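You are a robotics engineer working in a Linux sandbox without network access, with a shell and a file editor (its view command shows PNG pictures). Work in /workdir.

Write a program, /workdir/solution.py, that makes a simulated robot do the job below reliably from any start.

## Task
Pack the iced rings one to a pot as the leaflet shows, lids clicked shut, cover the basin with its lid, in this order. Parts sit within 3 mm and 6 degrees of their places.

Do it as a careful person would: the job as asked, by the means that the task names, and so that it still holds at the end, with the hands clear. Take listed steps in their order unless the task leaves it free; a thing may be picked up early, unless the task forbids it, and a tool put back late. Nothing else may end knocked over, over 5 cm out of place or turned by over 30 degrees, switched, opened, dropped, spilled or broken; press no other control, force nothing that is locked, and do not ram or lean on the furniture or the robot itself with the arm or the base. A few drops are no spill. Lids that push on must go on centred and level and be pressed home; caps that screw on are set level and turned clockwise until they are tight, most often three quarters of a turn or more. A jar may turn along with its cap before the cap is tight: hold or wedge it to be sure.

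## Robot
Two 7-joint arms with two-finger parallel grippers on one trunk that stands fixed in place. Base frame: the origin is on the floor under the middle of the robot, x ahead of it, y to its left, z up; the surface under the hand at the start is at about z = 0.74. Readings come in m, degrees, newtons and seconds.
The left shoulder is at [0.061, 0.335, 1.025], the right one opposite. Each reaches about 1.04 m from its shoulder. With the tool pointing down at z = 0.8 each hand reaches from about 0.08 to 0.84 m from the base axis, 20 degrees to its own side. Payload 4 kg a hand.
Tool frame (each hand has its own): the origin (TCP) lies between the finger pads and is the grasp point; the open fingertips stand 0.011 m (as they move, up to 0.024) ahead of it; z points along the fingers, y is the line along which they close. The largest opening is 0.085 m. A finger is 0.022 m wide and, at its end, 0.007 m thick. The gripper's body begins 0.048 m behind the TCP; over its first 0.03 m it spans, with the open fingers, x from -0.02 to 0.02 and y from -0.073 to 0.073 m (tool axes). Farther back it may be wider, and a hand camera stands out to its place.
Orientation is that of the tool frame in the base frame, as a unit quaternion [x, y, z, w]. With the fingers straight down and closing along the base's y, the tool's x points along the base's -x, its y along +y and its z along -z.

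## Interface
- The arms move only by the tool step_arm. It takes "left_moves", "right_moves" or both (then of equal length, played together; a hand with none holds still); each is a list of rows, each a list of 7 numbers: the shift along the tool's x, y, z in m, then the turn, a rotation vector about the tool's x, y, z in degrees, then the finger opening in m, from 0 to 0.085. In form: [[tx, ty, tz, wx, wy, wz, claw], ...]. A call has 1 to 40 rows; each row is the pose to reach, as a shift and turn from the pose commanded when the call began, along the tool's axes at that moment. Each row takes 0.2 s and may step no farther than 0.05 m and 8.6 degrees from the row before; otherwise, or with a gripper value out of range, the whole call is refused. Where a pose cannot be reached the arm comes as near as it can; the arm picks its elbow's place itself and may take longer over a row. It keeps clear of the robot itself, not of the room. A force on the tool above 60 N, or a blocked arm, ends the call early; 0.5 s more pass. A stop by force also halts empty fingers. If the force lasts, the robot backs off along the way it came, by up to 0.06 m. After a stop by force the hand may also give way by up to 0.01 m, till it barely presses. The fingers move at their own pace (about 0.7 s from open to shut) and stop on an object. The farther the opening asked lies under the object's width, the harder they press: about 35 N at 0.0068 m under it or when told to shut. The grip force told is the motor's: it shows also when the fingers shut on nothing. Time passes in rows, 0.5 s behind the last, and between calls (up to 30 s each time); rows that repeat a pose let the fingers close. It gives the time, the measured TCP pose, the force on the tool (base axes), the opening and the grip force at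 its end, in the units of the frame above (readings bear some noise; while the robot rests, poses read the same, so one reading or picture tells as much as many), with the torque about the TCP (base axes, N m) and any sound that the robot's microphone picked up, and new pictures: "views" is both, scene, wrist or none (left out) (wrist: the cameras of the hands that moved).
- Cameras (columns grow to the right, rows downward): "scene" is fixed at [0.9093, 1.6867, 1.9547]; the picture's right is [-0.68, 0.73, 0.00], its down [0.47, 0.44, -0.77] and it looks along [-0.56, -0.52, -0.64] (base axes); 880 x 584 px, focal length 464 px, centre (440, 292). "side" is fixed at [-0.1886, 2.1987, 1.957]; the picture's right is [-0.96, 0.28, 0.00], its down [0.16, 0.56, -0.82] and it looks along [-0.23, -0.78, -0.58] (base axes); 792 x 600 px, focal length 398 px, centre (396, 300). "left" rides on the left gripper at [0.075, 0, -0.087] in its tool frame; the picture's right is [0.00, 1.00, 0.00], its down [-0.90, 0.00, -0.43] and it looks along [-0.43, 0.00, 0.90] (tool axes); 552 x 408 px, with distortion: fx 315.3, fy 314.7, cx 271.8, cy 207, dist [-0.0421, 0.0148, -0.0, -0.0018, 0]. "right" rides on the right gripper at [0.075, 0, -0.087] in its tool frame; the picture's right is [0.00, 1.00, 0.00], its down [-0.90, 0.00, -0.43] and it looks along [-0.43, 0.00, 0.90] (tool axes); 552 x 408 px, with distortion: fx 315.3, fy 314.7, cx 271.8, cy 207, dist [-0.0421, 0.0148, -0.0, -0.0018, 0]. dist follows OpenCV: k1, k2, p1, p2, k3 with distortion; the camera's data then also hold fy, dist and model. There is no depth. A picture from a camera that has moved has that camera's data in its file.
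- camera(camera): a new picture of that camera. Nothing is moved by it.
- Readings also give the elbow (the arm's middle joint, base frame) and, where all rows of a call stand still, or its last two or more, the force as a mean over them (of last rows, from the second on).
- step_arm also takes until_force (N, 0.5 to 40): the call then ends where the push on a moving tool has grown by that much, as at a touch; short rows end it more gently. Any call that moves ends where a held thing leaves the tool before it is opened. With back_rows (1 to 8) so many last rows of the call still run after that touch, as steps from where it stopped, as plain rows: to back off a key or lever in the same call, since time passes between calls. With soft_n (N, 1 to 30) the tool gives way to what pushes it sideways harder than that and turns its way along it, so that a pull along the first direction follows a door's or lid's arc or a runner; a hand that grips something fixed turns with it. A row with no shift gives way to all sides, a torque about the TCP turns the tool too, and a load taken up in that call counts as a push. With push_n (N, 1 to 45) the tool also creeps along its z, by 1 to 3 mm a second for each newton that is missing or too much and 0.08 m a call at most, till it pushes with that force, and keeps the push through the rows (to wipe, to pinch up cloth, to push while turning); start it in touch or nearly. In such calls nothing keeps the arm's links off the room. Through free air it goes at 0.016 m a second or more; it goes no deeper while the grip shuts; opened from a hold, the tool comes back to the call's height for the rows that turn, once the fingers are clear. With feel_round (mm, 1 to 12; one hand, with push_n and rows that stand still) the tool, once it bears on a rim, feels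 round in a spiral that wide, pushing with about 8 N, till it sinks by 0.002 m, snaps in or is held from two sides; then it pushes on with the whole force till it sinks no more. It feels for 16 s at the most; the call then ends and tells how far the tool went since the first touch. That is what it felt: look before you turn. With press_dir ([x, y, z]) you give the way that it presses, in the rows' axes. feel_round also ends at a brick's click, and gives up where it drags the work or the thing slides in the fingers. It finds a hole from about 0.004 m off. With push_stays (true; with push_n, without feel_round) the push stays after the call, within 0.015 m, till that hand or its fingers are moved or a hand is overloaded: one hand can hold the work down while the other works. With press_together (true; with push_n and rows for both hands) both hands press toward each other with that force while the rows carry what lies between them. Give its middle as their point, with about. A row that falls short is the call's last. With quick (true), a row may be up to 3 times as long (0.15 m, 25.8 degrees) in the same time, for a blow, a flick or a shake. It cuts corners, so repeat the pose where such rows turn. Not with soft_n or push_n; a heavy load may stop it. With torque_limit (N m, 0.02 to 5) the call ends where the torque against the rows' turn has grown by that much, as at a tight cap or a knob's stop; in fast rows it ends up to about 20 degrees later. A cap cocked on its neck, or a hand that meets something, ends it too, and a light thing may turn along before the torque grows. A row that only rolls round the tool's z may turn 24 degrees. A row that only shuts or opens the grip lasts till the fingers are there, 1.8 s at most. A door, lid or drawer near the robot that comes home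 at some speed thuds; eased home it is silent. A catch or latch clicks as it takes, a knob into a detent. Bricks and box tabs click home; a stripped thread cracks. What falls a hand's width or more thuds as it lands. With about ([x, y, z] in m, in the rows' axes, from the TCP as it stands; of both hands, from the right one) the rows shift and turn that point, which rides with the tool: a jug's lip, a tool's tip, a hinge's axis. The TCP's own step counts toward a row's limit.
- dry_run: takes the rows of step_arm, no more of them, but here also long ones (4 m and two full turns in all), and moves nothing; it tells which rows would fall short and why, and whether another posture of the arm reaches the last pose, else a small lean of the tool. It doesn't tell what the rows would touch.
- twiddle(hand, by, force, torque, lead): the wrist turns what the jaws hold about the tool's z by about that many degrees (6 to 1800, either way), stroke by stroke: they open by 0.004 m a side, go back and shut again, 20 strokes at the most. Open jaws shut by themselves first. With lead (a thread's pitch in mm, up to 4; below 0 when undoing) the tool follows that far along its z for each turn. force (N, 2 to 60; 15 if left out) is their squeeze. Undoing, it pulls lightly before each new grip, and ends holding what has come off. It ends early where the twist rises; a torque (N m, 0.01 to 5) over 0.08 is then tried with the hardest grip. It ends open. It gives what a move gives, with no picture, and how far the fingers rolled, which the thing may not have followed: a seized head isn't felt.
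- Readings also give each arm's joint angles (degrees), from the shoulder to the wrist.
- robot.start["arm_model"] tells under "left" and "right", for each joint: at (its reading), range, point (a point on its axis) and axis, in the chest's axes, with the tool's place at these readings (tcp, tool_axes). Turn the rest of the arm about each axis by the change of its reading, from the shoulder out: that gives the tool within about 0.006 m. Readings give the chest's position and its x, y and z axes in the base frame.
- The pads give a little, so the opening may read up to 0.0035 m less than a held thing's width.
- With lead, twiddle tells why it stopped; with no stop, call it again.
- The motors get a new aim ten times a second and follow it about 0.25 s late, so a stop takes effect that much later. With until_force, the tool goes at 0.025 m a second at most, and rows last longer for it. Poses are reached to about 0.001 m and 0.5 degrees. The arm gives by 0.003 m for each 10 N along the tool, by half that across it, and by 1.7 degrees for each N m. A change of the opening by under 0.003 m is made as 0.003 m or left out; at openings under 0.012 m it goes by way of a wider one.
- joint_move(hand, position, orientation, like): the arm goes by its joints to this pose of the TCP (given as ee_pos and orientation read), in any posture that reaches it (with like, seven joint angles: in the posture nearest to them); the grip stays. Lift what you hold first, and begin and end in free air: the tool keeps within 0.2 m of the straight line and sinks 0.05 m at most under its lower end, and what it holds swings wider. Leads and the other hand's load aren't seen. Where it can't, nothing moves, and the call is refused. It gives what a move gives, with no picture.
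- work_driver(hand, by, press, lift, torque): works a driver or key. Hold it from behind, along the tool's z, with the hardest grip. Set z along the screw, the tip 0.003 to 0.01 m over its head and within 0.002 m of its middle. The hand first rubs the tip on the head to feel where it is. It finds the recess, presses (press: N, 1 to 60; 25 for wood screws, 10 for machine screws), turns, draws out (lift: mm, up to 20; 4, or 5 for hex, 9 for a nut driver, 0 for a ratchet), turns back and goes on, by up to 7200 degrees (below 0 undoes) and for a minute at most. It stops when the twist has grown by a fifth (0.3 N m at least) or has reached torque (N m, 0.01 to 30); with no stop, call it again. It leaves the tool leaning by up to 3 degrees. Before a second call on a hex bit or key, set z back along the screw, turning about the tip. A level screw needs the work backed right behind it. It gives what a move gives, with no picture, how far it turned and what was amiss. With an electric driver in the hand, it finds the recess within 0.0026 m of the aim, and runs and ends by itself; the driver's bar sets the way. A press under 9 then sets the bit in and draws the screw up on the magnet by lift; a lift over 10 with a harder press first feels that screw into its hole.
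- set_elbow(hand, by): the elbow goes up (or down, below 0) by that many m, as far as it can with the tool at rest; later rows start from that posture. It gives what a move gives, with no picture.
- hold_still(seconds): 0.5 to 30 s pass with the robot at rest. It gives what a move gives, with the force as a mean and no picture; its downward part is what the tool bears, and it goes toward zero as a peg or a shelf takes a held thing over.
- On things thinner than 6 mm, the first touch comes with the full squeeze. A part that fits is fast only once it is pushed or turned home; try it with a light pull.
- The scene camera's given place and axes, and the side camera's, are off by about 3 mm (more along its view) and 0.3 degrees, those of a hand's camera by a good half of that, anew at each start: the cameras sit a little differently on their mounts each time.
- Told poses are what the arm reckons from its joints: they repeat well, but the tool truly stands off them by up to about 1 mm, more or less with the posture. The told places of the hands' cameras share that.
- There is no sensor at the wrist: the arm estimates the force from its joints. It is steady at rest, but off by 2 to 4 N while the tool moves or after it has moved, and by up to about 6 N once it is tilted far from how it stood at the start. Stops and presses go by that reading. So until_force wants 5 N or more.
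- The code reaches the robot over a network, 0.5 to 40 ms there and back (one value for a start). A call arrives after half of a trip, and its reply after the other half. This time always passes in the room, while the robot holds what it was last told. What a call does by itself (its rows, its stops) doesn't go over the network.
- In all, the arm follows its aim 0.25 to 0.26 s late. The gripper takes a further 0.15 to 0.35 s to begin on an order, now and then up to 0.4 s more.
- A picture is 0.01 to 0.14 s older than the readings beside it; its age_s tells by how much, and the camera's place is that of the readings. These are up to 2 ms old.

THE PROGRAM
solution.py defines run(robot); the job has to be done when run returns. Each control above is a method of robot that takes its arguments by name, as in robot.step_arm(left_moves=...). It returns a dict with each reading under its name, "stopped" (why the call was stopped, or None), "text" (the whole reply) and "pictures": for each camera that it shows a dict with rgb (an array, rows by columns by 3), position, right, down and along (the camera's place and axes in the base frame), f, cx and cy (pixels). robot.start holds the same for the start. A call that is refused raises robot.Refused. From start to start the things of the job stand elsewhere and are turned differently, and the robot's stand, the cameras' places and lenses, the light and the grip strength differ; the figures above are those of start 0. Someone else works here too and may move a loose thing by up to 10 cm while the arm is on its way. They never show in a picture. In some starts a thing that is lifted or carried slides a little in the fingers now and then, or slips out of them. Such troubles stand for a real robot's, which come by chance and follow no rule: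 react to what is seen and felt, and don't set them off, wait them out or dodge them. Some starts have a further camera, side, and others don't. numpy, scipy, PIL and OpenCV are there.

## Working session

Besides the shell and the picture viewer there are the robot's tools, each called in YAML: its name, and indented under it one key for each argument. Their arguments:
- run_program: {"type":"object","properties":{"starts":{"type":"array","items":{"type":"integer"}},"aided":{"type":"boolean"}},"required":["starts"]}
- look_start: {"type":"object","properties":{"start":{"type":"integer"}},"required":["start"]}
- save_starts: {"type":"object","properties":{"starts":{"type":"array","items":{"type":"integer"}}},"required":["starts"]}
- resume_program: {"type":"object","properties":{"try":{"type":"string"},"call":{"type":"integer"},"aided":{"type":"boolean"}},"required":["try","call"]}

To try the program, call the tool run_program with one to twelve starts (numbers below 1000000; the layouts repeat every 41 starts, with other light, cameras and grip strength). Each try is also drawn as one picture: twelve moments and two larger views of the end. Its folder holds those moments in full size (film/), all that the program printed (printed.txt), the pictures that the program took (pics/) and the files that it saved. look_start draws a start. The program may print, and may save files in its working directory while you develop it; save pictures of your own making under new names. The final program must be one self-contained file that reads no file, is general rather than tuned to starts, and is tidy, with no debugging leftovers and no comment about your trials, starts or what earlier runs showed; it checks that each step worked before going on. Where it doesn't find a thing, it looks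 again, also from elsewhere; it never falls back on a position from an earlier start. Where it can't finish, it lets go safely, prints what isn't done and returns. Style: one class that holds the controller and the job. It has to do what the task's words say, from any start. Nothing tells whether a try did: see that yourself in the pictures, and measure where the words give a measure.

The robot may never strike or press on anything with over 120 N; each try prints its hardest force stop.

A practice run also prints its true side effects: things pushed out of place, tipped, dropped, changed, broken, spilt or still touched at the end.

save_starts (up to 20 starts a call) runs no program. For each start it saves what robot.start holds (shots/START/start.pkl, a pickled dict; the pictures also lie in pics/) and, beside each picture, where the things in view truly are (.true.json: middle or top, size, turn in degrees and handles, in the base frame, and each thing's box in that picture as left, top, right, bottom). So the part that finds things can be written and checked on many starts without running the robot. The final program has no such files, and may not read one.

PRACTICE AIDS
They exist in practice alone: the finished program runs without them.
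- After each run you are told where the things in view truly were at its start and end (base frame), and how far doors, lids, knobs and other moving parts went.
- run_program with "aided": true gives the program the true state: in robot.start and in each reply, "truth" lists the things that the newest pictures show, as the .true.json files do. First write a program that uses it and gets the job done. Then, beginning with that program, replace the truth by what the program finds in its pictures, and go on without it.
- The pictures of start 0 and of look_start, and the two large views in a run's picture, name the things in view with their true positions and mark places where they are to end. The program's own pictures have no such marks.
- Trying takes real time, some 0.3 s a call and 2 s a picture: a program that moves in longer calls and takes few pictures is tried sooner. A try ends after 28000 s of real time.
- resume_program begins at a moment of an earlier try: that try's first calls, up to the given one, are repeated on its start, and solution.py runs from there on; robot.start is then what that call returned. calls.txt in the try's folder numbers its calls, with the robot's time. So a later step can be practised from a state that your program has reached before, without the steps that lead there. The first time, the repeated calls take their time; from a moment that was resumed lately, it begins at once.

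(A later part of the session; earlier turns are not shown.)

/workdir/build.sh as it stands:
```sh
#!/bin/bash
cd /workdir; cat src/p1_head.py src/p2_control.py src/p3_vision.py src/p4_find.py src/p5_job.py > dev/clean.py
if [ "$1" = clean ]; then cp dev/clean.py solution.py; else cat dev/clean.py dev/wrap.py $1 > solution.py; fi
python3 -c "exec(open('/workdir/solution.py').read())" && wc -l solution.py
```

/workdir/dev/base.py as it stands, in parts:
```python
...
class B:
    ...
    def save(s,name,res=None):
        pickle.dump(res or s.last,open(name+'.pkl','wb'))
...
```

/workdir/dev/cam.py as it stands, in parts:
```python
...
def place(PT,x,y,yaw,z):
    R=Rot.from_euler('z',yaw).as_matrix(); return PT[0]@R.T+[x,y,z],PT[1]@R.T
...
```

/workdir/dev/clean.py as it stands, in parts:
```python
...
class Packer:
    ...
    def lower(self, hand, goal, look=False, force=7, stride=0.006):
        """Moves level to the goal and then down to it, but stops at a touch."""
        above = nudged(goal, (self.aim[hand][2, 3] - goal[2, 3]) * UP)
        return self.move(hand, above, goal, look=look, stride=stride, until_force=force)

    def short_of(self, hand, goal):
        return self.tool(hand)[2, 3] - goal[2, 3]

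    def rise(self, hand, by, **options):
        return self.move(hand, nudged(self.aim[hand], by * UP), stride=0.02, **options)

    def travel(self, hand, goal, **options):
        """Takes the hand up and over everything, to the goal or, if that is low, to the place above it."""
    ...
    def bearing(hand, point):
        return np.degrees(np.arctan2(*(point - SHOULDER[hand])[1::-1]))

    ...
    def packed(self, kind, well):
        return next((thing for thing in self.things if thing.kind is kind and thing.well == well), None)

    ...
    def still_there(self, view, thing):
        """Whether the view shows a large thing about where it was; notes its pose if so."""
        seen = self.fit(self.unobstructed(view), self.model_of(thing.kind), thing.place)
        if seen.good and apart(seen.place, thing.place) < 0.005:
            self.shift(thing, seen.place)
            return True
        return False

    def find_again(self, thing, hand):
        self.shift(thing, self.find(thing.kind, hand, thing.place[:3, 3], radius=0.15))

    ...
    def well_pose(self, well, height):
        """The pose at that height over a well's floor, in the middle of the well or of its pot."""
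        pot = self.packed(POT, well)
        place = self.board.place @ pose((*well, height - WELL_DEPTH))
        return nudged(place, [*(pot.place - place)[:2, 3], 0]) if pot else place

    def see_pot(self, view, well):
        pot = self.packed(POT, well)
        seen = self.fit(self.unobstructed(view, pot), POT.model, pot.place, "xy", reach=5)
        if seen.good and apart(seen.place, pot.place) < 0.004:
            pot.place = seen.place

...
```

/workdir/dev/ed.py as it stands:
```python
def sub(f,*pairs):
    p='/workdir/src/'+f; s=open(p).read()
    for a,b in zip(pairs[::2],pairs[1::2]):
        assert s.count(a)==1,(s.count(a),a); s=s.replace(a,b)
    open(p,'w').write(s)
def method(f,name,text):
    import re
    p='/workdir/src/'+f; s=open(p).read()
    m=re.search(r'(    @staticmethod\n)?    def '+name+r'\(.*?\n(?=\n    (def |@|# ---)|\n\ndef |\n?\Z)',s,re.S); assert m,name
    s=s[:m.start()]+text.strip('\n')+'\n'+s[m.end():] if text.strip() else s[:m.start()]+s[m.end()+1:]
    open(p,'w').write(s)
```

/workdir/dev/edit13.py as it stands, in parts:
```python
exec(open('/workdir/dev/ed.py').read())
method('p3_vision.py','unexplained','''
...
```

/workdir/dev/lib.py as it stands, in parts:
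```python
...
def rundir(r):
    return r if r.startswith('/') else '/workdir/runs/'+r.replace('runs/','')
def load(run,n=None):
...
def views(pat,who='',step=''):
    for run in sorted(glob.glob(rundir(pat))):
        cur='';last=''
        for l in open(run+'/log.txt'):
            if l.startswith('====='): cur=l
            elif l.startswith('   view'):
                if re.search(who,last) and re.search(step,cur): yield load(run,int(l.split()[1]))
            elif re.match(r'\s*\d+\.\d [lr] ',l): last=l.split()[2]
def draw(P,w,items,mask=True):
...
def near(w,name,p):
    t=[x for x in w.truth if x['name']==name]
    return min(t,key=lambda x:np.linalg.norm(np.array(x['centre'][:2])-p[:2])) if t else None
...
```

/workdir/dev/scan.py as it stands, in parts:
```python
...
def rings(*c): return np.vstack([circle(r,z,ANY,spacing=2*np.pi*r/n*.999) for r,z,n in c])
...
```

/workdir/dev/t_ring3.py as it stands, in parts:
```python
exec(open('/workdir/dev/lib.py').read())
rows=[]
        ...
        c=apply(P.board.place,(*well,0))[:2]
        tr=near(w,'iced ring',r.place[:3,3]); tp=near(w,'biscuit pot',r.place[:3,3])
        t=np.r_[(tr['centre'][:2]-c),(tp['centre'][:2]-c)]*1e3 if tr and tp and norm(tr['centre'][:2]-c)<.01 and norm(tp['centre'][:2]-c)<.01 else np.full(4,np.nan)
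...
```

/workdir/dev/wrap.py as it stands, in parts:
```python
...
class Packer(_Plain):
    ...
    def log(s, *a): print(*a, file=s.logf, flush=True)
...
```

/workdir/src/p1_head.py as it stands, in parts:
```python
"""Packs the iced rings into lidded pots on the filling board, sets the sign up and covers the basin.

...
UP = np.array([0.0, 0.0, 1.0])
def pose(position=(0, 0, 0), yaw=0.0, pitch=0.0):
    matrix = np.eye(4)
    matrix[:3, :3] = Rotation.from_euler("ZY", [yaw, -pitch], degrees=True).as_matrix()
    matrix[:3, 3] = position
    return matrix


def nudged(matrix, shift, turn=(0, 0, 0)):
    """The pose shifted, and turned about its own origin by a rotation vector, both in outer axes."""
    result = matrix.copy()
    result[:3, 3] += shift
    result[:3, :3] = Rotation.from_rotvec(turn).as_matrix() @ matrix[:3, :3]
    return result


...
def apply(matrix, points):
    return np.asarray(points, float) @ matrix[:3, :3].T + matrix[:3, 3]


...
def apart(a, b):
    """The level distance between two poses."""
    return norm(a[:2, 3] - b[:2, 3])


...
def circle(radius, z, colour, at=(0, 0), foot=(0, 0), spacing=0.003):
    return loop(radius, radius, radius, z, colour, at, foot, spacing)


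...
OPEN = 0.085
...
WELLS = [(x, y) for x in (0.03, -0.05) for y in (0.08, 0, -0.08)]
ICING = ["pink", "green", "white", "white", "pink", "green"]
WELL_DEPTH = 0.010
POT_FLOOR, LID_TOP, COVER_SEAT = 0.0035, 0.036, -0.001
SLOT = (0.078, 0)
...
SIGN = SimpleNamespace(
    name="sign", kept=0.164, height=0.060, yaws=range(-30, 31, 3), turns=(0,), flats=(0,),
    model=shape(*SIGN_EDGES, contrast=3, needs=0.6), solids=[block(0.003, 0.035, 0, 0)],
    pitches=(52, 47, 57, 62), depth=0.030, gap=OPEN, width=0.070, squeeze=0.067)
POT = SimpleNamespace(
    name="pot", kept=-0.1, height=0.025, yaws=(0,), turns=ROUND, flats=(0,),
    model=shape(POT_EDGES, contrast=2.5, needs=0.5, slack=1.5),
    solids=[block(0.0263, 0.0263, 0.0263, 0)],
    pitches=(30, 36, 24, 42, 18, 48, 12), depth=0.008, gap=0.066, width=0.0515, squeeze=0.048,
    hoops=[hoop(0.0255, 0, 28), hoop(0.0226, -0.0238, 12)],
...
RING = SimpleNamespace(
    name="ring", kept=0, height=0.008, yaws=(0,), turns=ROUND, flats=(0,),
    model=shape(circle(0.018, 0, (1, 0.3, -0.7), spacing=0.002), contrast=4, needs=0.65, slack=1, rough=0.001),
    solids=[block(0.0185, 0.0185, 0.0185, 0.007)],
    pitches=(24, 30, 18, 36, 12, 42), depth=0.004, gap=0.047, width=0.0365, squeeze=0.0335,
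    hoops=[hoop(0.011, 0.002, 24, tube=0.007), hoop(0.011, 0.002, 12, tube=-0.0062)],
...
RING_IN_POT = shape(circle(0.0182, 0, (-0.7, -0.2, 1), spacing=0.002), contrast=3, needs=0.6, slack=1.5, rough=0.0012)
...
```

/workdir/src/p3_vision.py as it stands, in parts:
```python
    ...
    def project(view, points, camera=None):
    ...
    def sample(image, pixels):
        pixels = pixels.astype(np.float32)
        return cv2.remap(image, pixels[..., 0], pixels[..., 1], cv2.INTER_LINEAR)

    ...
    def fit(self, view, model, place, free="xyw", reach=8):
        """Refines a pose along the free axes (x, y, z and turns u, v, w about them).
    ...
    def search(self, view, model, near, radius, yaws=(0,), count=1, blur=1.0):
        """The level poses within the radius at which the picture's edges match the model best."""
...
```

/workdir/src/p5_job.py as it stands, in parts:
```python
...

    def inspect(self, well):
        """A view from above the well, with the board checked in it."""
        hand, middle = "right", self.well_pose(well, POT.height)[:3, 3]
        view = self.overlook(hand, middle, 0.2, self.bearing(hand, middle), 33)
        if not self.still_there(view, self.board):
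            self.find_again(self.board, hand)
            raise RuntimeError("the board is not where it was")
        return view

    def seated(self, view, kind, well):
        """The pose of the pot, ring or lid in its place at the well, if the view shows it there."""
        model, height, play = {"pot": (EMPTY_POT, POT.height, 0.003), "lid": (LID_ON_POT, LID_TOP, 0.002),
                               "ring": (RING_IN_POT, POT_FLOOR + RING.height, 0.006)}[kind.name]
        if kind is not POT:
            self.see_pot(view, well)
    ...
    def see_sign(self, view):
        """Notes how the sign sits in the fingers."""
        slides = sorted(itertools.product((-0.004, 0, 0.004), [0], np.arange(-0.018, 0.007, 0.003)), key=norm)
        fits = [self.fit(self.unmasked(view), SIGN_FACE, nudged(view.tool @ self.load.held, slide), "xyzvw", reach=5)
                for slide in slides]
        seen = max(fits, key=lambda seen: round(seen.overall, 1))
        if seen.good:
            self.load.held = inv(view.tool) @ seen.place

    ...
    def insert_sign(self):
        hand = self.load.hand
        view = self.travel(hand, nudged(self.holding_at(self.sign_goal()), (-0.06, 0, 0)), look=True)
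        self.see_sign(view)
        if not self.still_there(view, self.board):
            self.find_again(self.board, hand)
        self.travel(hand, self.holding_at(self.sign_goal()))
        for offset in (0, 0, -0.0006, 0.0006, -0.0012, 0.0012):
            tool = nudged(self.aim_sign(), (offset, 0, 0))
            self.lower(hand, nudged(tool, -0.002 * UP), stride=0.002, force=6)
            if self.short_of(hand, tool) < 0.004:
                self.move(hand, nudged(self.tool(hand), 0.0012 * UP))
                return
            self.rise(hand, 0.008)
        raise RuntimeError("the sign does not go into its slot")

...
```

View /workdir/v/a.png

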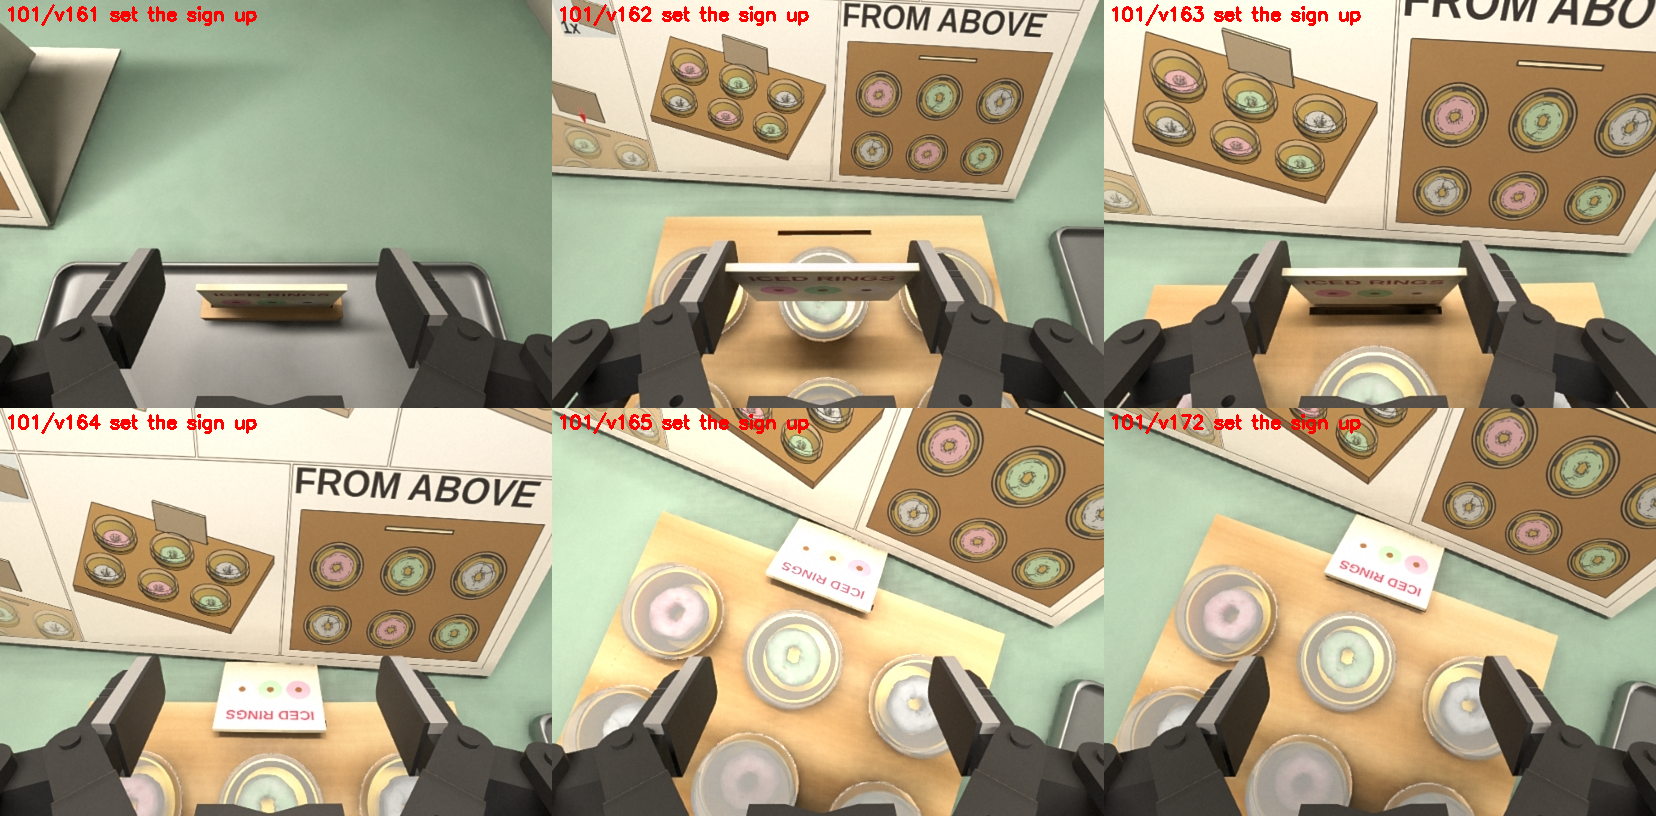

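```bash
cd /workdir && cat > dev/mk_rings.py <<'EOF'
exec(open('/workdir/dev/lib.py').read())
out=[]
for pat in ('021*','022*','023*','024*','025*','035*','038*'):
  for run in sorted(glob.glob('/workdir/runs/'+pat)):
    cur='';last=''
    for l in open(run+'/log.txt'):
        if l.startswith('====='): cur=l
        elif l.startswith('   view'):
            if (('fill' in cur and re.search('bring>release|drag|bring>inspect',last)) or ('shut' in cur and re.search('carry>inspect|drag',last))):
                try: P,w=load(run,int(l.split()[1]))
                except Exception as e: continue
                well=WELLS[int(w.step[-1])-1]
                if not P.packed(POT,well): continue
                P.see_pot(w,well); g=P.well_pose(well,POT_FLOOR+RING.height)
                tr=near(w,'iced ring',g[:3,3]); tp=near(w,'biscuit pot',g[:3,3])
                if w.truth and not(tr and tp and norm(tr['centre'][:2]-g[:2,3])<.009 and norm(tp['centre'][:2]-g[:2,3])<.005 and abs(tr['centre'][2]-.758)<.002): continue
                if not w.truth and 'inspect' in w.who: continue
                t=np.subtract(tr['centre'],tp['centre'])[:2] if w.truth else np.full(2,np.nan)
                out.append((run,int(l.split()[1]),g,t,w.who,w.hand,ICING[int(w.step[-1])-1]))
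        elif re.match(r'\s*\d+\.\d [lr] ',l): last=l.split()[2]
pickle.dump(out,open('/workdir/dev/rings.pkl','wb')); print(len(out),sum(np.isfinite(o[3][0]) for o in out))
EOF
python3 dev/mk_rings.py
```

```text
456 344
```

```bash
cd /workdir && cat > dev/t_rings.py <<'EOF'
exec(open('/workdir/dev/lib.py').read())
D=pickle.load(open('/workdir/dev/rings.pkl','rb'))
V=[load(r,n) for r,n,*_ in D]
def grid(P,w,g,parts,step=.0005,R=.0055,d=.0006):
    xs=np.arange(-R,R+1e-9,step); S=np.array([(x,y,0) for x in xs for y in xs if np.hypot(x,y)<=R]); sc=0
    for rad,z,mix,c,wt,dd in parts:
        rows=circle(rad,z,UP,spacing=rad/8); pts=apply(g,rows[:,0]); nr=rows[:,2]@g[:3,:3].T
        a,b=[P.sample(w.image,P.project(w,pts[None]+S[:,None]+k*dd*nr[None]))@np.array(mix) for k in(-1,1)]
        f=a-b; sc=sc+wt*(f/np.hypot(f,c)).mean(1)
    return nudged(g,S[sc.argmax()])
M={}
M['old']=lambda P,w,g:P.fit(w,RING_IN_POT,g,'xy').place
B=(0,0,1)
for nm,parts in {
 'blue':[(.018,0,B,10,1,.0006)],
 'blue17':[(.0175,0,B,10,1,.0006)],
 'lum':[(.0175,0,(.33,.33,.33),8,1,.0006)],
 'hole':[(.0045,0,(0,0,-1),20,1,.001)],
 'hole5':[(.0052,0.001,(0,0,-1),20,1,.001)],
 'both':[(.0178,0,B,10,1,.0006),(.0047,0,(0,0,-1),20,.5,.001)],
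 'both2':[(.0178,0,B,20,1,.0008),(.0047,0,(0,0,-1),30,1,.001)],
 }.items():
    M[nm]=lambda P,w,g,parts=parts:grid(P,w,g,parts,step=.00025)
if len(sys.argv)>1: exec(open(sys.argv[1]).read())
T=np.array([d[3] for d in D]); res={}
for nm,m in M.items():
    E=np.array([(m(P,w,d[2])-d[2])[:2,3] for (P,w),d in zip(V,D)]); res[nm]=E; e=(E-T)*1e3; ok=np.isfinite(e[:,0]); n=norm(e[ok],axis=1)
    print(f'{nm:8} mean {e[ok].mean(0).round(2)} sd {e[ok].std(0).round(2)} p90 {np.percentile(n,90):.2f} >1.5: {(n>1.5).sum()} >2: {(n>2).sum()} max {n.max():.1f}')
pickle.dump(res,open('/tmp/res.pkl','wb'))
EOF
time python3 dev/t_rings.py
```

```text
old      mean [ 0.21 -0.15] sd [0.66 1.41] p90 1.63 >1.5: 37 >2: 27 max 7.6
blue     mean [0.35 0.57] sd [1.31 1.65] p90 3.58 >1.5: 182 >2: 136 max 5.7
blue17   mean [0.21 0.55] sd [1.33 1.39] p90 3.47 >1.5: 155 >2: 108 max 5.3
lum      mean [0.26 0.68] sd [1.83 2.18] p90 4.47 >1.5: 248 >2: 208 max 6.6
hole     mean [0.87 0.41] sd [1.76 0.96] p90 4.02 >1.5: 133 >2: 107 max 5.8
hole5    mean [0.32 0.35] sd [1.32 0.79] p90 2.82 >1.5: 72 >2: 49 max 5.3
both     mean [0.71 0.51] sd [1.56 1.3 ] p90 3.82 >1.5: 154 >2: 119 max 5.1
both2    mean [0.68 0.49] sd [1.58 1.08] p90 3.82 >1.5: 132 >2: 106 max 5.5
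real	1m19.308s
user	1m7.700s
sys	0m11.736s
```

```bash
cd /workdir && cat > /tmp/v.py <<'EOF'
exec(open('/workdir/dev/lib.py').read())
D=pickle.load(open('/workdir/dev/rings.pkl','rb')); res=pickle.load(open('/tmp/res.pkl','rb'))
import collections
G=collections.defaultdict(list); rows=[]
for d,E in zip(D,res['old']):
    if not np.isfinite(d[3][0]): continue
    P,w=load(d[0],d[1]); ray=d[2][:3,3]-w.camera[:3,3]; ray/=norm(ray); e=norm(E-d[3])*1e3
    G[d[5],d[4].split('>')[-1]].append((e,np.degrees(np.arccos(-ray[2])),*np.degrees(ray[:2])))
    rows.append((e,d[0][-11:],d[1],d[5],d[4][-25:],d[6],np.degrees(ray[:2]).round()))
for k,v in G.items():
    v=np.array(v); print(k,len(v),'p50 %.1f p90 %.1f max %.1f'%(np.median(v[:,0]),np.percentile(v[:,0],90),v[:,0].max()),'angle',np.percentile(v[:,1],[0,50,100]).round())
for r in sorted(rows,key=lambda r:-r[0])[:40]: print('%.1f'%r[0],*r[1:])
EOF
python3 /tmp/v.py
```

```text
('left', 'rise') 159 p50 0.6 p90 1.1 max 1.7 angle [ 1.  6. 17.]
('left', 'drag') 103 p50 0.6 p90 1.1 max 1.6 angle [ 1.  5. 17.]
('right', 'rise') 1 p50 0.4 p90 0.4 max 0.4 angle [16. 16. 16.]
('right', 'travel') 47 p50 1.0 p90 3.1 max 7.6 angle [11. 12. 13.]
('right', 'drag') 34 p50 1.8 p90 6.4 max 7.6 angle [11. 12. 13.]
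7.6 38_start104 96 right ng>carry>centre_ring>drag green [10.  7.]
7.6 38_start104 100 right y>inspect>overlook>travel green [10.  7.]
7.5 38_start101 82 right ng>carry>centre_ring>drag pink [10.  7.]
7.4 38_start101 86 right y>inspect>overlook>travel pink [11.  6.]
6.6 38_start101 96 right ng>carry>centre_ring>drag green [11.  5.]
6.5 38_start101 100 right y>inspect>overlook>travel green [11.  5.]
6.5 38_start101 119 right ng>carry>centre_ring>drag white [12.  3.]
6.3 38_start101 108 right ng>carry>centre_ring>drag white [12.  4.]
6.1 38_start101 128 right ng>carry>centre_ring>drag white [11.  4.]
6.1 38_start101 127 right ng>carry>centre_ring>drag white [12.  3.]
5.5 38_start101 110 right ng>carry>centre_ring>drag white [12.  3.]
4.9 38_start101 126 right ng>carry>centre_ring>drag white [11.  4.]
4.3 38_start104 95 right ng>carry>centre_ring>drag green [10.  7.]
4.3 38_start102 109 right ng>carry>centre_ring>drag green [11.  5.]
4.2 38_start101 130 right ng>carry>centre_ring>drag white [11.  4.]
3.5 38_start102 105 right y>inspect>overlook>travel green [11.  5.]
3.4 38_start101 81 right y>inspect>overlook>travel pink [10.  7.]
2.9 38_start101 94 right ng>carry>centre_ring>drag green [11.  5.]
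2.8 38_start101 93 right y>inspect>overlook>travel green [11.  5.]
2.8 38_start101 95 right ng>carry>centre_ring>drag green [11.  5.]
2.7 024_start34 78 right g>inspect>overlook>travel pink [10.  7.]
2.7 38_start101 107 right y>inspect>overlook>travel white [12.  4.]
2.5 38_start104 108 right ng>carry>centre_ring>drag white [10.  7.]
2.3 38_start104 107 right y>inspect>overlook>travel white [10.  7.]
2.2 38_start101 112 right ng>carry>centre_ring>drag white [12.  3.]
2.1 38_start104 85 right y>inspect>overlook>travel pink [8. 8.]
2.1 38_start101 118 right y>inspect>overlook>travel white [12.  4.]
2.0 38_start104 110 right ng>carry>centre_ring>drag white [10.  7.]
2.0 38_start103 90 right y>inspect>overlook>travel green [10.  6.]
1.8 38_start104 93 right y>inspect>overlook>travel green [10.  7.]
1.8 38_start103 99 right y>inspect>overlook>travel green [10.  6.]
1.7 024_start34 100 left t_ring>bring>release>rise green [-1. -0.]
1.7 38_start104 111 right ng>carry>centre_ring>drag white [10.  7.]
1.7 38_start104 109 right ng>carry>centre_ring>drag white [10.  7.]
1.7 38_start104 127 right y>inspect>overlook>travel pink [9. 8.]
1.6 035_start42 87 left set_ring>drag white [ 2. -2.]
1.6 38_start104 73 left set_ring>centre_ring>drag pink [ 3. -1.]
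1.5 38_start106 101 right y>inspect>overlook>travel white [10.  5.]
1.5 38_start101 129 right ng>carry>centre_ring>drag white [12.  3.]
1.4 38_start101 125 right y>inspect>overlook>travel white [11.  3.]
```

```bash
cd /workdir && cat > /tmp/v.py <<'EOF'
exec(open('/workdir/dev/lib.py').read())
# glare on the floor of empty pots, against the direction of the ray
pts=[]
for run in sorted(glob.glob('/workdir/runs/025*')+glob.glob('/workdir/runs/038*')):
    for P,w in views(run,step='set pot|fill pot 4|find the tray'):
        for t in P.things:
            if t.kind is POT and not any(r.kind is RING and r.well==t.well and t.well for r in P.things) and not (P.load and apart(w.tool,t.place)<.06):
                c=apply(t.place,np.vstack([circle(r,-.0215,UP,spacing=.004)[:,0] for r in(.005,.01)])); px=P.project(w,c)[None]
                if P.sample(w.free,px).min()==0: continue
                col=P.sample(w.image,px)[0]; ray=t.place[:3,3]-.0215*UP-w.camera[:3,3]; d=norm(ray); ray/=d
                if ray[2]>-.87: continue
                pts.append((*np.degrees(np.arcsin(ray[:2])),np.median(col[:,2]/col[:,0]),d,int(run.split('start')[1]),*t.place[:2,3]))
pts=np.array(pts); np.save('/tmp/glare.npy',pts)
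im=np.full((800,800,3),255,np.uint8)
for a in range(-30,31,10): cv2.line(im,(400+a*13,0),(400+a*13,800),(200,200,200)); cv2.line(im,(0,400+a*13),(800,400+a*13),(200,200,200))
for x,y,g,*_ in pts[np.argsort(pts[:,2])]:
    cv2.circle(im,(int(400-y*13),int(400-x*13)),4,(0,0,255) if g>.85 else (0,200,255) if g>.65 else (150,100,0),-1)
cv2.imwrite('/workdir/v/a.png',im); print(len(pts))
EOF
python3 /tmp/v.py
```

```text
911
```

View /workdir/v/a.png

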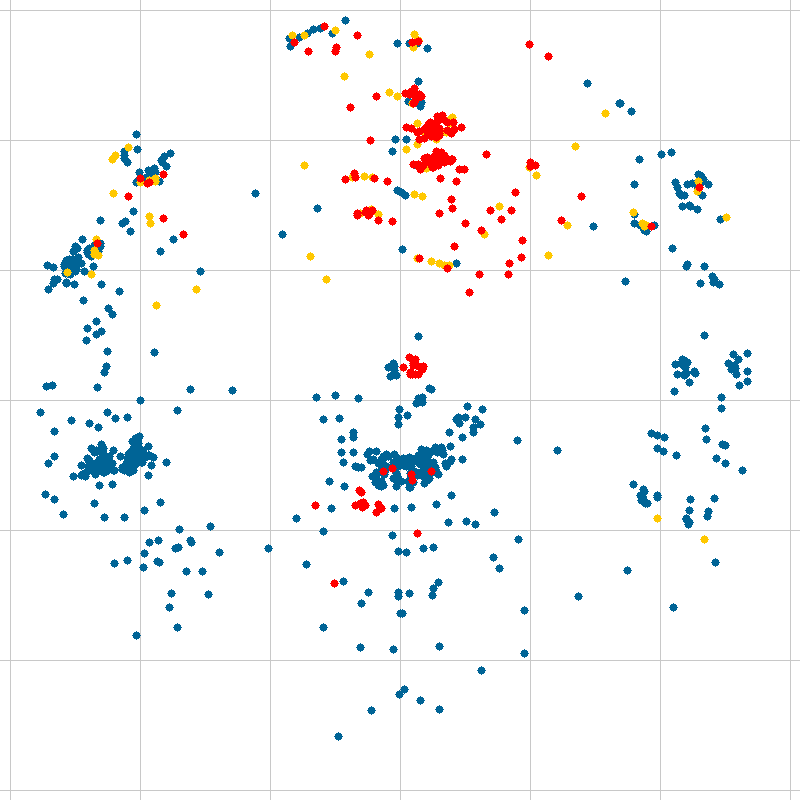

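```bash
cd /workdir && python3 - <<'EOF'
exec(open('/workdir/dev/ed.py').read())
method('p5_job.py','inspect','''
    def inspect(self, well):
        """A view from right above a well, where a pot's glossy floor mirrors no lamp, or from in front of the slot."""
        def look():
            middle = self.well_pose(well, 0)[:3, 3]
            tool = pose(middle, self.bearing("right", middle)) @ pose((-0.045 * (well == SLOT), 0, 0), pitch=40)
            return self.travel("right", tool, opening=OPEN, look=True)

        view = look()
        if self.still_there(view, self.board):
            return view
        self.find_again(self.board, "right")
        return look()
''')
sub('p5_job.py','''            self.lower(hand, nudged(tool, -0.002 * UP), stride=0.002, force=6)
            if self.short_of(hand, tool) < 0.004:
''','''            self.rise(hand, max(0, WELL_DEPTH + 0.004 - self.short_of(hand, tool)))
            self.see_sign(self.lower(hand, nudged(tool, -0.002 * UP), stride=0.002, force=6, look=True))
            foot = apply(self.tool(hand) @ self.load.held, -SIGN.height * UP)
            if foot[2] < self.board.place[2, 3] - WELL_DEPTH / 2:
''')
EOF
./build.sh; awk 'length>120{print FILENAME":"FNR": "length}' src/*.py; cat dev/x_inj.py dev/x_arm.py; grep -c . runs/038_start101/calls.txt
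```

```text
1510 solution.py


_Base = Packer
class Packer(_Base):
    """Drops things on purpose, to practise the recovery."""
    def __init__(s, robot):
        super().__init__(robot); s.armed = False
        s.rng = np.random.default_rng(int(abs(robot.start["left_ee_pos"][0] * 1e4 + robot.start["right_ee_pos"][1] * 1e5)) + globals().get("SEED", 0))
    def play(s, hand, poses, **o):
        if s.armed and s.load and s.who().endswith("travel") and len(poses) > 11:
            s.armed = False
            k = int(s.rng.integers(2, len(poses) - 5))
            if s.rng.random() < .25 and s.load.thing.kind in (POT, LID, RING):
                return super().play(hand, poses, **o) or setattr(s, "armed", "late")
            return s.drop(hand, poses, k)
        if s.armed == "late" and s.load and s.who().endswith("travel"):
            s.armed = False
            return s.drop(hand, poses, int(s.rng.integers(0, 3)))
        return super().play(hand, poses, **o)
    def drop(s, hand, poses, k):
        poses = poses[:k + 4]; axes = (s.aim[hand] @ FLIP)[:3, :3]
        rows = [[*map(float, a @ axes), *map(float, np.degrees(b @ axes)), float(min(OPEN, s.opening[hand] + (0.014 if i >= k else 0)))] for i, (a, b) in enumerate(change(s.aim[hand], g) for g in poses)]
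        s.state = s.robot.step_arm(**{hand + "_moves": rows}, views="none"); s.aim[hand] = s.tool(hand)
        s.dropped = (s.load.thing.kind, poses[k] @ s.load.held, getattr(s.load.thing, "icing", None))
        s.log("DROP", s.load.thing.kind.name, s.dropped[1][:3, 3].round(3))
        s.opening[hand] = min(OPEN, s.opening[hand] + 0.014)
        return _Base.play(s, hand, [s.aim[hand]] * 2, views="none")

_Inj = Packer
class Packer(_Inj):
    def persist(s, name, step):
        s.armed = name.startswith(globals().get("ARM", ("set pot", "fill", "shut"))) and s.rng.random() < globals().get("CHANCE", .5)
        return super().persist(name, step)
586
```

```bash
cd /workdir && python3 - <<'EOF'
exec(open('/workdir/dev/ed.py').read())
sub('p5_job.py','np.arange(-0.018, 0.007, 0.003)','np.arange(-0.018, 0.013, 0.003)')
EOF
./build.sh
```

```text
1510 solution.py
```

run_program:
  starts: [101,102,104,107,108,109,110,111]
  aided: true

```text
start 101: the program ran to its end; ended at 1403 s after 487 calls; force stops 0; side effects: none; picture: runs/039_start101/film.png
truly, at the start (base frame, m): filling board middle [0.726, -0.058, 0.748], turned -90.0 degrees; biscuit pot middle [0.481, -0.286, 0.756], turned -92.0 degrees; iced ring middle [0.715, 0.297, 0.75], turned -87.0 degrees; biscuit pot middle [0.479, -0.372, 0.756], turned -92.0 degrees; iced ring middle [0.608, 0.351, 0.75], turned -37.0 degrees; biscuit pot middle [0.461, -0.472, 0.756], turned -42.0 degrees; iced ring middle [0.663, 0.294, 0.75], turned 13.0 degrees; biscuit pot middle [0.56, -0.288, 0.756], turned -92.0 degrees; iced ring middle [0.764, 0.359, 0.75], turned 63.0 degrees; biscuit pot middle [0.558, -0.374, 0.756], turned -92.0 degrees; iced ring middle [0.611, 0.291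, 0.75], turned 113.0 degrees; biscuit pot middle [0.555, -0.46, 0.756], turned -92.0 degrees; iced ring middle [0.712, 0.357, 0.75], turned 163.0 degrees; flavour sign middle [0.779, -0.381, 0.774], turned -92.0 degrees; pot lid middle [0.639, -0.29, 0.752], turned -92.0 degrees; pot lid middle [0.637, -0.376, 0.752], turned -92.0 degrees
truly, at the end (base frame, m): filling board middle [0.726, -0.058, 0.748], turned -90.0 degrees; biscuit pot middle [0.676, -0.058, 0.759], turned -111.0 degrees; iced ring middle [0.675, -0.058, 0.758], turned -72.0 degrees; biscuit pot middle [0.675, -0.138, 0.759], turned -101.0 degrees; iced ring middle [0.752, -0.058, 0.758], turned -86.0 degrees; biscuit pot middle [0.756, -0.137, 0.759], turned 28.0 degrees; iced ring middle [0.676, 0.023, 0.758], turned 34.0 degrees; biscuit pot middle [0.677, 0.023, 0.759], turned -73.0 degrees; iced ring middle [0.756, -0.137, 0.758], turned 3.0 degrees; biscuit pot middle [0.756, -0.058, 0.759], turned -72.0 degrees; iced ring middle [0.753, 0.02, 0.758], turned 121.0 degrees; biscuit pot middle [0.756, 0.021, 0.759], turned -50.0 degrees; iced ring middle [0.674, -0.137, 0.758], turned 69.0 degrees; flavour sign middle [0.804, -0.057, 0.777], turned -90.0 degrees; pot lid middle [0.675, -0.137, 0.775], turned -102.0 degrees; pot lid middle [0.755, -0.138, 0.775], turned -82.0 degrees
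shut pot 1: the ring has left its place
shut pot 2: the ring has left its place
shut pot 2: the lid is not where it was
The job is done.

start 102: the program ran to its end; ended at 1130 s after 384 calls; force stops 0; side effects: none; picture: runs/039_start102/film.png
truly, at the start (base frame, m): filling board middle [0.776, 0.004, 0.748], turned -90.0 degrees; biscuit pot middle [0.51, -0.265, 0.756], turned -87.0 degrees; iced ring middle [0.66, 0.33, 0.75], turned -118.0 degrees; biscuit pot middle [0.514, -0.351, 0.756], turned -87.0 degrees; iced ring middle [0.596, 0.432, 0.75], turned -68.0 degrees; biscuit pot middle [0.519, -0.437, 0.756], turned -87.0 degrees; iced ring middle [0.614, 0.354, 0.75], turned -18.0 degrees; biscuit pot middle [0.589, -0.261, 0.756], turned -87.0 degrees; iced ring middle [0.734, 0.358, 0.75], turned 32.0 degrees; biscuit pot middle [0.593, -0.347, 0.756], turned -87.0 degrees; iced ring middle [0.568, 0.379, 0.75], turned 82.0 degrees; biscuit pot middle [0.598, -0.433, 0.756], turned -87.0 degrees; iced ring middle [0.688, 0.382, 0.75], turned 132.0 degrees; flavour sign middle [0.814, -0.335, 0.774], turned -87.0 degrees; pot lid middle [0.668, -0.257, 0.752], turned -87.0 degrees; pot lid middle [0.672, -0.343, 0.752], turned -87.0 degrees
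truly, at the end (base frame, m): filling board middle [0.776, 0.004, 0.748], turned -90.0 degrees; biscuit pot middle [0.806, -0.076, 0.759], turned -86.0 degrees; iced ring middle [0.728, 0.005, 0.758], turned 158.0 degrees; biscuit pot middle [0.727, 0.084, 0.759], turned -68.0 degrees; iced ring middle [0.807, 0.004, 0.758], turned 176.0 degrees; biscuit pot middle [0.806, 0.084, 0.759], turned -67.0 degrees; iced ring middle [0.728, 0.084, 0.758], turned -95.0 degrees; biscuit pot middle [0.806, 0.005, 0.759], turned -78.0 degrees; iced ring middle [0.806, -0.075, 0.758], turned 2.0 degrees; biscuit pot middle [0.727, -0.076, 0.759], turned -67.0 degrees; iced ring middle [0.807, 0.085, 0.758], turned 115.0 degrees; biscuit pot middle [0.726, 0.004, 0.759], turned -36.0 degrees; iced ring middle [0.726, -0.075, 0.759], turned 76.0 degrees; flavour sign middle [0.854, 0.004, 0.777], turned -91.0 degrees; pot lid middle [0.726, 0.004, 0.774], turned -87.0 degrees; pot lid middle [0.806, 0.005, 0.775], turned -70.0 degrees
set pot 1: the pot is not where it was
The job is done.

start 104: the program ran to its end; ended at 1192 s after 405 calls; force stops 0; side effects: none; picture: runs/039_start104/film.png
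truly, at the start (base frame, m): filling board middle [0.715, 0.135, 0.748], turned -90.0 degrees; biscuit pot middle [0.469, -0.103, 0.756], turned -89.0 degrees; iced ring middle [0.656, 0.539, 0.75], turned 83.0 degrees; biscuit pot middle [0.471, -0.189, 0.756], turned -89.0 degrees; iced ring middle [0.752, 0.467, 0.75], turned 133.0 degrees; biscuit pot middle [0.473, -0.275, 0.756], turned -89.0 degrees; iced ring middle [0.707, 0.533, 0.75], turned -177.0 degrees; biscuit pot middle [0.548, -0.102, 0.756], turned -89.0 degrees; iced ring middle [0.597, 0.486, 0.75], turned -127.0 degrees; biscuit pot middle [0.55, -0.188, 0.756], turned -89.0 degrees; iced ring middle [0.759, 0.527, 0.75], turned -77.0 degrees; biscuit pot middle [0.551, -0.274, 0.756], turned -89.0 degrees; iced ring middle [0.648, 0.48, 0.75], turned -27.0 degrees; flavour sign middle [0.77, -0.182, 0.774], turned -89.0 degrees; pot lid middle [0.626, -0.1, 0.752], turned -89.0 degrees; pot lid middle [0.628, -0.186, 0.752], turned -89.0 degrees
truly, at the end (base frame, m): filling board middle [0.715, 0.135, 0.748], turned -90.0 degrees; biscuit pot middle [0.744, 0.136, 0.759], turned -89.0 degrees; iced ring middle [0.664, 0.135, 0.758], turned 14.0 degrees; biscuit pot middle [0.665, 0.136, 0.759], turned -39.0 degrees; iced ring middle [0.744, 0.136, 0.758], turned 146.0 degrees; biscuit pot middle [0.665, 0.055, 0.759], turned -87.0 degrees; iced ring middle [0.664, 0.216, 0.758], turned 129.0 degrees; biscuit pot middle [0.745, 0.216, 0.759], turned -78.0 degrees; biscuit pot middle [0.745, 0.056, 0.759], turned -76.0 degrees; iced ring middle [0.745, 0.216, 0.758], turned -110.0 degrees; biscuit pot middle [0.665, 0.215, 0.759], turned -60.0 degrees; iced ring middle [0.665, 0.055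, 0.758], turned 2.0 degrees; flavour sign middle [0.793, 0.135, 0.777], turned -90.0 degrees; pot lid middle [0.745, 0.056, 0.775], turned -89.0 degrees; pot lid middle [0.744, 0.136, 0.775], turned -69.0 degrees; pot lid middle [0.665, 0.136, 0.775], turned 50.0 degrees
set pot 1: the pot is not where it was
The job is done.

start 107: the program ran to its end; ended at 1208 s after 424 calls; force stops 0; side effects: none; picture: runs/039_start107/film.png
truly, at the start (base frame, m): filling board middle [0.715, 0.035, 0.748], turned -90.0 degrees; biscuit pot middle [0.464, -0.212, 0.756], turned -89.0 degrees; iced ring middle [0.659, 0.33, 0.75], turned -175.0 degrees; biscuit pot middle [0.466, -0.297, 0.756], turned -89.0 degrees; iced ring middle [0.711, 0.438, 0.75], turned -125.0 degrees; biscuit pot middle [0.453, -0.394, 0.756], turned 125.0 degrees; iced ring middle [0.655, 0.382, 0.75], turned -75.0 degrees; biscuit pot middle [0.543, -0.21, 0.756], turned -89.0 degrees; iced ring middle [0.723, 0.283, 0.75], turned -25.0 degrees; biscuit pot middle [0.545, -0.296, 0.756], turned -89.0 degrees; iced ring middle [0.651, 0.433, 0.75], turned 25.0 degrees; biscuit pot middle [0.547, -0.382, 0.756], turned -89.0 degrees; iced ring middle [0.719, 0.334, 0.75], turned 75.0 degrees; flavour sign middle [0.766, -0.291, 0.774], turned -89.0 degrees; pot lid middle [0.622, -0.208, 0.752], turned -89.0 degrees; pot lid middle [0.624, -0.294, 0.752], turned -89.0 degrees
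truly, at the end (base frame, m): filling board middle [0.715, 0.035, 0.748], turned -90.0 degrees; biscuit pot middle [0.746, 0.035, 0.759], turned -68.0 degrees; iced ring middle [0.665, 0.034, 0.758], turned 156.0 degrees; biscuit pot middle [0.664, -0.044, 0.759], turned -69.0 degrees; iced ring middle [0.745, 0.035, 0.758], turned 152.0 degrees; biscuit pot middle [0.665, 0.035, 0.759], turned 164.0 degrees; iced ring middle [0.664, 0.115, 0.758], turned -94.0 degrees; biscuit pot middle [0.665, 0.116, 0.759], turned -63.0 degrees; biscuit pot middle [0.746, -0.045, 0.759], turned -49.0 degrees; iced ring middle [0.744, 0.116, 0.758], turned -32.0 degrees; biscuit pot middle [0.745, 0.116, 0.759], turned -48.0 degrees; iced ring middle [0.664, -0.044, 0.758], turned 38.0 degrees; flavour sign middle [0.793, 0.035, 0.777], turned -90.0 degrees; pot lid middle [0.746, -0.045, 0.775], turned -89.0 degrees; pot lid middle [0.746, 0.035, 0.774], turned -58.0 degrees; pot lid middle [0.665, 0.116, 0.775], turned -18.0 degrees
set pot 2: the pot is not where it was
The job is done.

start 108: the program ran to its end; ended at 1192 s after 409 calls; force stops 0; side effects: none; picture: runs/039_start108/film.png
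truly, at the start (base frame, m): filling board middle [0.62, 0.074, 0.748], turned -93.0 degrees; biscuit pot middle [0.376, -0.149, 0.756], turned -87.0 degrees; iced ring middle [0.525, 0.498, 0.75], turned 47.0 degrees; biscuit pot middle [0.381, -0.235, 0.756], turned -87.0 degrees; iced ring middle [0.56, 0.383, 0.75], turned 97.0 degrees; biscuit pot middle [0.386, -0.32, 0.756], turned -87.0 degrees; iced ring middle [0.563, 0.462, 0.75], turned 147.0 degrees; biscuit pot middle [0.455, -0.144, 0.756], turned -87.0 degrees; iced ring middle [0.446, 0.49, 0.75], turned -163.0 degrees; biscuit pot middle [0.46, -0.23, 0.756], turned -87.0 degrees; iced ring middle [0.601, 0.427, 0.75], turned -113.0 degrees; biscuit pot middle [0.471, -0.338, 0.756], turned -75.0 degrees; iced ring middle [0.484, 0.455, 0.75], turned -63.0 degrees; flavour sign middle [0.68, -0.217, 0.774], turned -87.0 degrees; pot lid middle [0.534, -0.14, 0.752], turned -87.0 degrees; pot lid middle [0.538, -0.225, 0.752], turned -87.0 degrees
truly, at the end (base frame, m): filling board middle [0.62, 0.074, 0.748], turned -93.0 degrees; biscuit pot middle [0.574, 0.157, 0.759], turned -76.0 degrees; iced ring middle [0.569, 0.076, 0.758], turned 14.0 degrees; biscuit pot middle [0.569, 0.077, 0.759], turned 5.0 degrees; iced ring middle [0.651, 0.073, 0.758], turned 141.0 degrees; biscuit pot middle [0.566, -0.003, 0.759], turned 20.0 degrees; iced ring middle [0.574, 0.157, 0.758], turned 112.0 degrees; biscuit pot middle [0.654, 0.152, 0.759], turned -45.0 degrees; iced ring middle [0.646, -0.006, 0.758], turned -139.0 degrees; biscuit pot middle [0.651, 0.073, 0.759], turned -40.0 degrees; iced ring middle [0.653, 0.152, 0.758], turned -108.0 degrees; biscuit pot middle [0.645, -0.006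, 0.759], turned -6.0 degrees; iced ring middle [0.565, -0.003, 0.758], turned -139.0 degrees; flavour sign middle [0.698, 0.071, 0.777], turned -93.0 degrees; pot lid middle [0.645, -0.006, 0.775], turned -90.0 degrees; pot lid middle [0.651, 0.072, 0.775], turned -60.0 degrees
shut pot 5: the load has left the fingers
The job is done.

start 109: the program ran to its end; ended at 1177 s after 408 calls; force stops 0; side effects: none; picture: runs/039_start109/film.png
truly, at the start (base frame, m): filling board middle [0.73, -0.076, 0.748], turned -90.0 degrees; biscuit pot middle [0.465, -0.29, 0.756], turned -87.0 degrees; iced ring middle [0.644, 0.253, 0.75], turned -85.0 degrees; biscuit pot middle [0.457, -0.381, 0.756], turned 178.0 degrees; iced ring middle [0.535, 0.304, 0.75], turned -35.0 degrees; biscuit pot middle [0.473, -0.462, 0.756], turned -87.0 degrees; iced ring middle [0.592, 0.249, 0.75], turned 15.0 degrees; biscuit pot middle [0.544, -0.287, 0.756], turned -87.0 degrees; iced ring middle [0.691, 0.317, 0.75], turned 65.0 degrees; biscuit pot middle [0.548, -0.373, 0.756], turned -87.0 degrees; iced ring middle [0.54, 0.245, 0.75], turned 115.0 degrees; biscuit pot middle [0.551, -0.459, 0.756], turned -87.0 degrees; iced ring middle [0.639, 0.313, 0.75], turned 165.0 degrees; flavour sign middle [0.768, -0.363, 0.774], turned -87.0 degrees; pot lid middle [0.623, -0.283, 0.752], turned -87.0 degrees; pot lid middle [0.627, -0.369, 0.752], turned -87.0 degrees
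truly, at the end (base frame, m): filling board middle [0.73, -0.076, 0.748], turned -90.0 degrees; biscuit pot middle [0.68, -0.156, 0.759], turned -118.0 degrees; iced ring middle [0.679, -0.076, 0.758], turned -75.0 degrees; biscuit pot middle [0.679, -0.076, 0.759], turned -112.0 degrees; iced ring middle [0.759, -0.077, 0.758], turned -86.0 degrees; biscuit pot middle [0.681, 0.004, 0.759], turned -38.0 degrees; iced ring middle [0.68, 0.005, 0.758], turned 23.0 degrees; biscuit pot middle [0.76, -0.076, 0.759], turned -80.0 degrees; biscuit pot middle [0.76, -0.156, 0.759], turned -76.0 degrees; iced ring middle [0.762, 0.004, 0.758], turned 116.0 degrees; biscuit pot middle [0.761, 0.004, 0.759], turned -47.0 degrees; iced ring middle [0.678, -0.156, 0.758], turned 72.0 degrees; flavour sign middle [0.808, -0.077, 0.777], turned -91.0 degrees; pot lid middle [0.681, 0.004, 0.775], turned -88.0 degrees; pot lid middle [0.76, -0.076, 0.775], turned -57.0 degrees; pot lid middle [0.76, -0.156, 0.775], turned -47.0 degrees
The job is done.

start 110: the program ran to its end; ended at 1138 s after 385 calls; force stops 0; side effects: none; picture: runs/039_start110/film.png
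truly, at the start (base frame, m): filling board middle [0.723, 0.073, 0.748], turned -94.0 degrees; biscuit pot middle [0.446, -0.148, 0.756], turned -13.0 degrees; iced ring middle [0.679, 0.48, 0.75], turned 26.0 degrees; biscuit pot middle [0.474, -0.245, 0.756], turned -88.0 degrees; iced ring middle [0.671, 0.36, 0.75], turned 76.0 degrees; biscuit pot middle [0.465, -0.354, 0.756], turned 45.0 degrees; iced ring middle [0.702, 0.433, 0.75], turned 126.0 degrees; biscuit pot middle [0.538, -0.166, 0.756], turned 62.0 degrees; iced ring middle [0.603, 0.501, 0.75], turned 176.0 degrees; biscuit pot middle [0.553, -0.243, 0.756], turned -88.0 degrees; iced ring middle [0.725, 0.386, 0.75], turned -134.0 degrees; biscuit pot middle [0.556, -0.329, 0.756], turned -88.0 degrees; iced ring middle [0.625, 0.454, 0.75], turned -84.0 degrees; flavour sign middle [0.774, -0.236, 0.774], turned -88.0 degrees; pot lid middle [0.63, -0.154, 0.752], turned -88.0 degrees; pot lid middle [0.632, -0.24, 0.752], turned -88.0 degrees
truly, at the end (base frame, m): filling board middle [0.723, 0.073, 0.748], turned -94.0 degrees; biscuit pot middle [0.679, 0.156, 0.759], turned -8.0 degrees; iced ring middle [0.673, 0.076, 0.758], turned 16.0 degrees; biscuit pot middle [0.674, 0.076, 0.759], turned -33.0 degrees; iced ring middle [0.753, 0.071, 0.758], turned 134.0 degrees; biscuit pot middle [0.668, -0.003, 0.759], turned 72.0 degrees; iced ring middle [0.678, 0.156, 0.758], turned 122.0 degrees; biscuit pot middle [0.759, 0.151, 0.759], turned 78.0 degrees; biscuit pot middle [0.753, 0.072, 0.759], turned -73.0 degrees; iced ring middle [0.759, 0.152, 0.758], turned -109.0 degrees; biscuit pot middle [0.749, -0.008, 0.759], turned -62.0 degrees; iced ring middle [0.668, -0.003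, 0.758], turned -146.0 degrees; flavour sign middle [0.802, 0.069, 0.777], turned -94.0 degrees; pot lid middle [0.749, -0.008, 0.775], turned -92.0 degrees; pot lid middle [0.758, 0.151, 0.775], turned -65.0 degrees; pot lid middle [0.674, 0.076, 0.775], turned 115.0 degrees
The job is done.

start 111: the program ran to its end; ended at 1114 s after 382 calls; force stops 0; side effects: none; picture: runs/039_start111/film.png
truly, at the start (base frame, m): filling board middle [0.719, -0.01, 0.748], turned -89.0 degrees; biscuit pot middle [0.48, -0.228, 0.756], turned -96.0 degrees; iced ring middle [0.548, 0.357, 0.75], turned 79.0 degrees; biscuit pot middle [0.448, -0.302, 0.756], turned 106.0 degrees; iced ring middle [0.639, 0.279, 0.75], turned 129.0 degrees; biscuit pot middle [0.451, -0.424, 0.756], turned -145.0 degrees; iced ring middle [0.599, 0.347, 0.75], turned 179.0 degrees; biscuit pot middle [0.559, -0.237, 0.756], turned -96.0 degrees; iced ring middle [0.486, 0.307, 0.75], turned -131.0 degrees; biscuit pot middle [0.55, -0.322, 0.756], turned -96.0 degrees; iced ring middle [0.65, 0.338, 0.75], turned -81.0 degrees; biscuit pot middle [0.541, -0.408, 0.756], turned -96.0 degrees; iced ring middle [0.537, 0.298, 0.75], turned -31.0 degrees; flavour sign middle [0.77, -0.346, 0.774], turned -96.0 degrees; pot lid middle [0.638, -0.245, 0.752], turned -96.0 degrees; pot lid middle [0.628, -0.331, 0.752], turned -96.0 degrees
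truly, at the end (base frame, m): filling board middle [0.719, -0.01, 0.748], turned -89.0 degrees; biscuit pot middle [0.667, 0.068, 0.759], turned -73.0 degrees; iced ring middle [0.668, -0.013, 0.758], turned 16.0 degrees; biscuit pot middle [0.67, -0.092, 0.759], turned 148.0 degrees; iced ring middle [0.749, -0.009, 0.758], turned 137.0 degrees; biscuit pot middle [0.668, -0.011, 0.759], turned -144.0 degrees; iced ring middle [0.667, 0.069, 0.758], turned 118.0 degrees; biscuit pot middle [0.747, 0.069, 0.759], turned -74.0 degrees; iced ring middle [0.751, -0.091, 0.758], turned -134.0 degrees; biscuit pot middle [0.751, -0.09, 0.759], turned -76.0 degrees; iced ring middle [0.747, 0.07, 0.758], turned -108.0 degrees; biscuit pot middle [0.749, -0.01, 0.759], turned -62.0 degrees; iced ring middle [0.67, -0.091, 0.758], turned -21.0 degrees; flavour sign middle [0.797, -0.008, 0.777], turned -89.0 degrees; pot lid middle [0.667, 0.068, 0.774], turned -84.0 degrees; pot lid middle [0.749, -0.01, 0.775], turned -65.0 degrees
The job is done.
```

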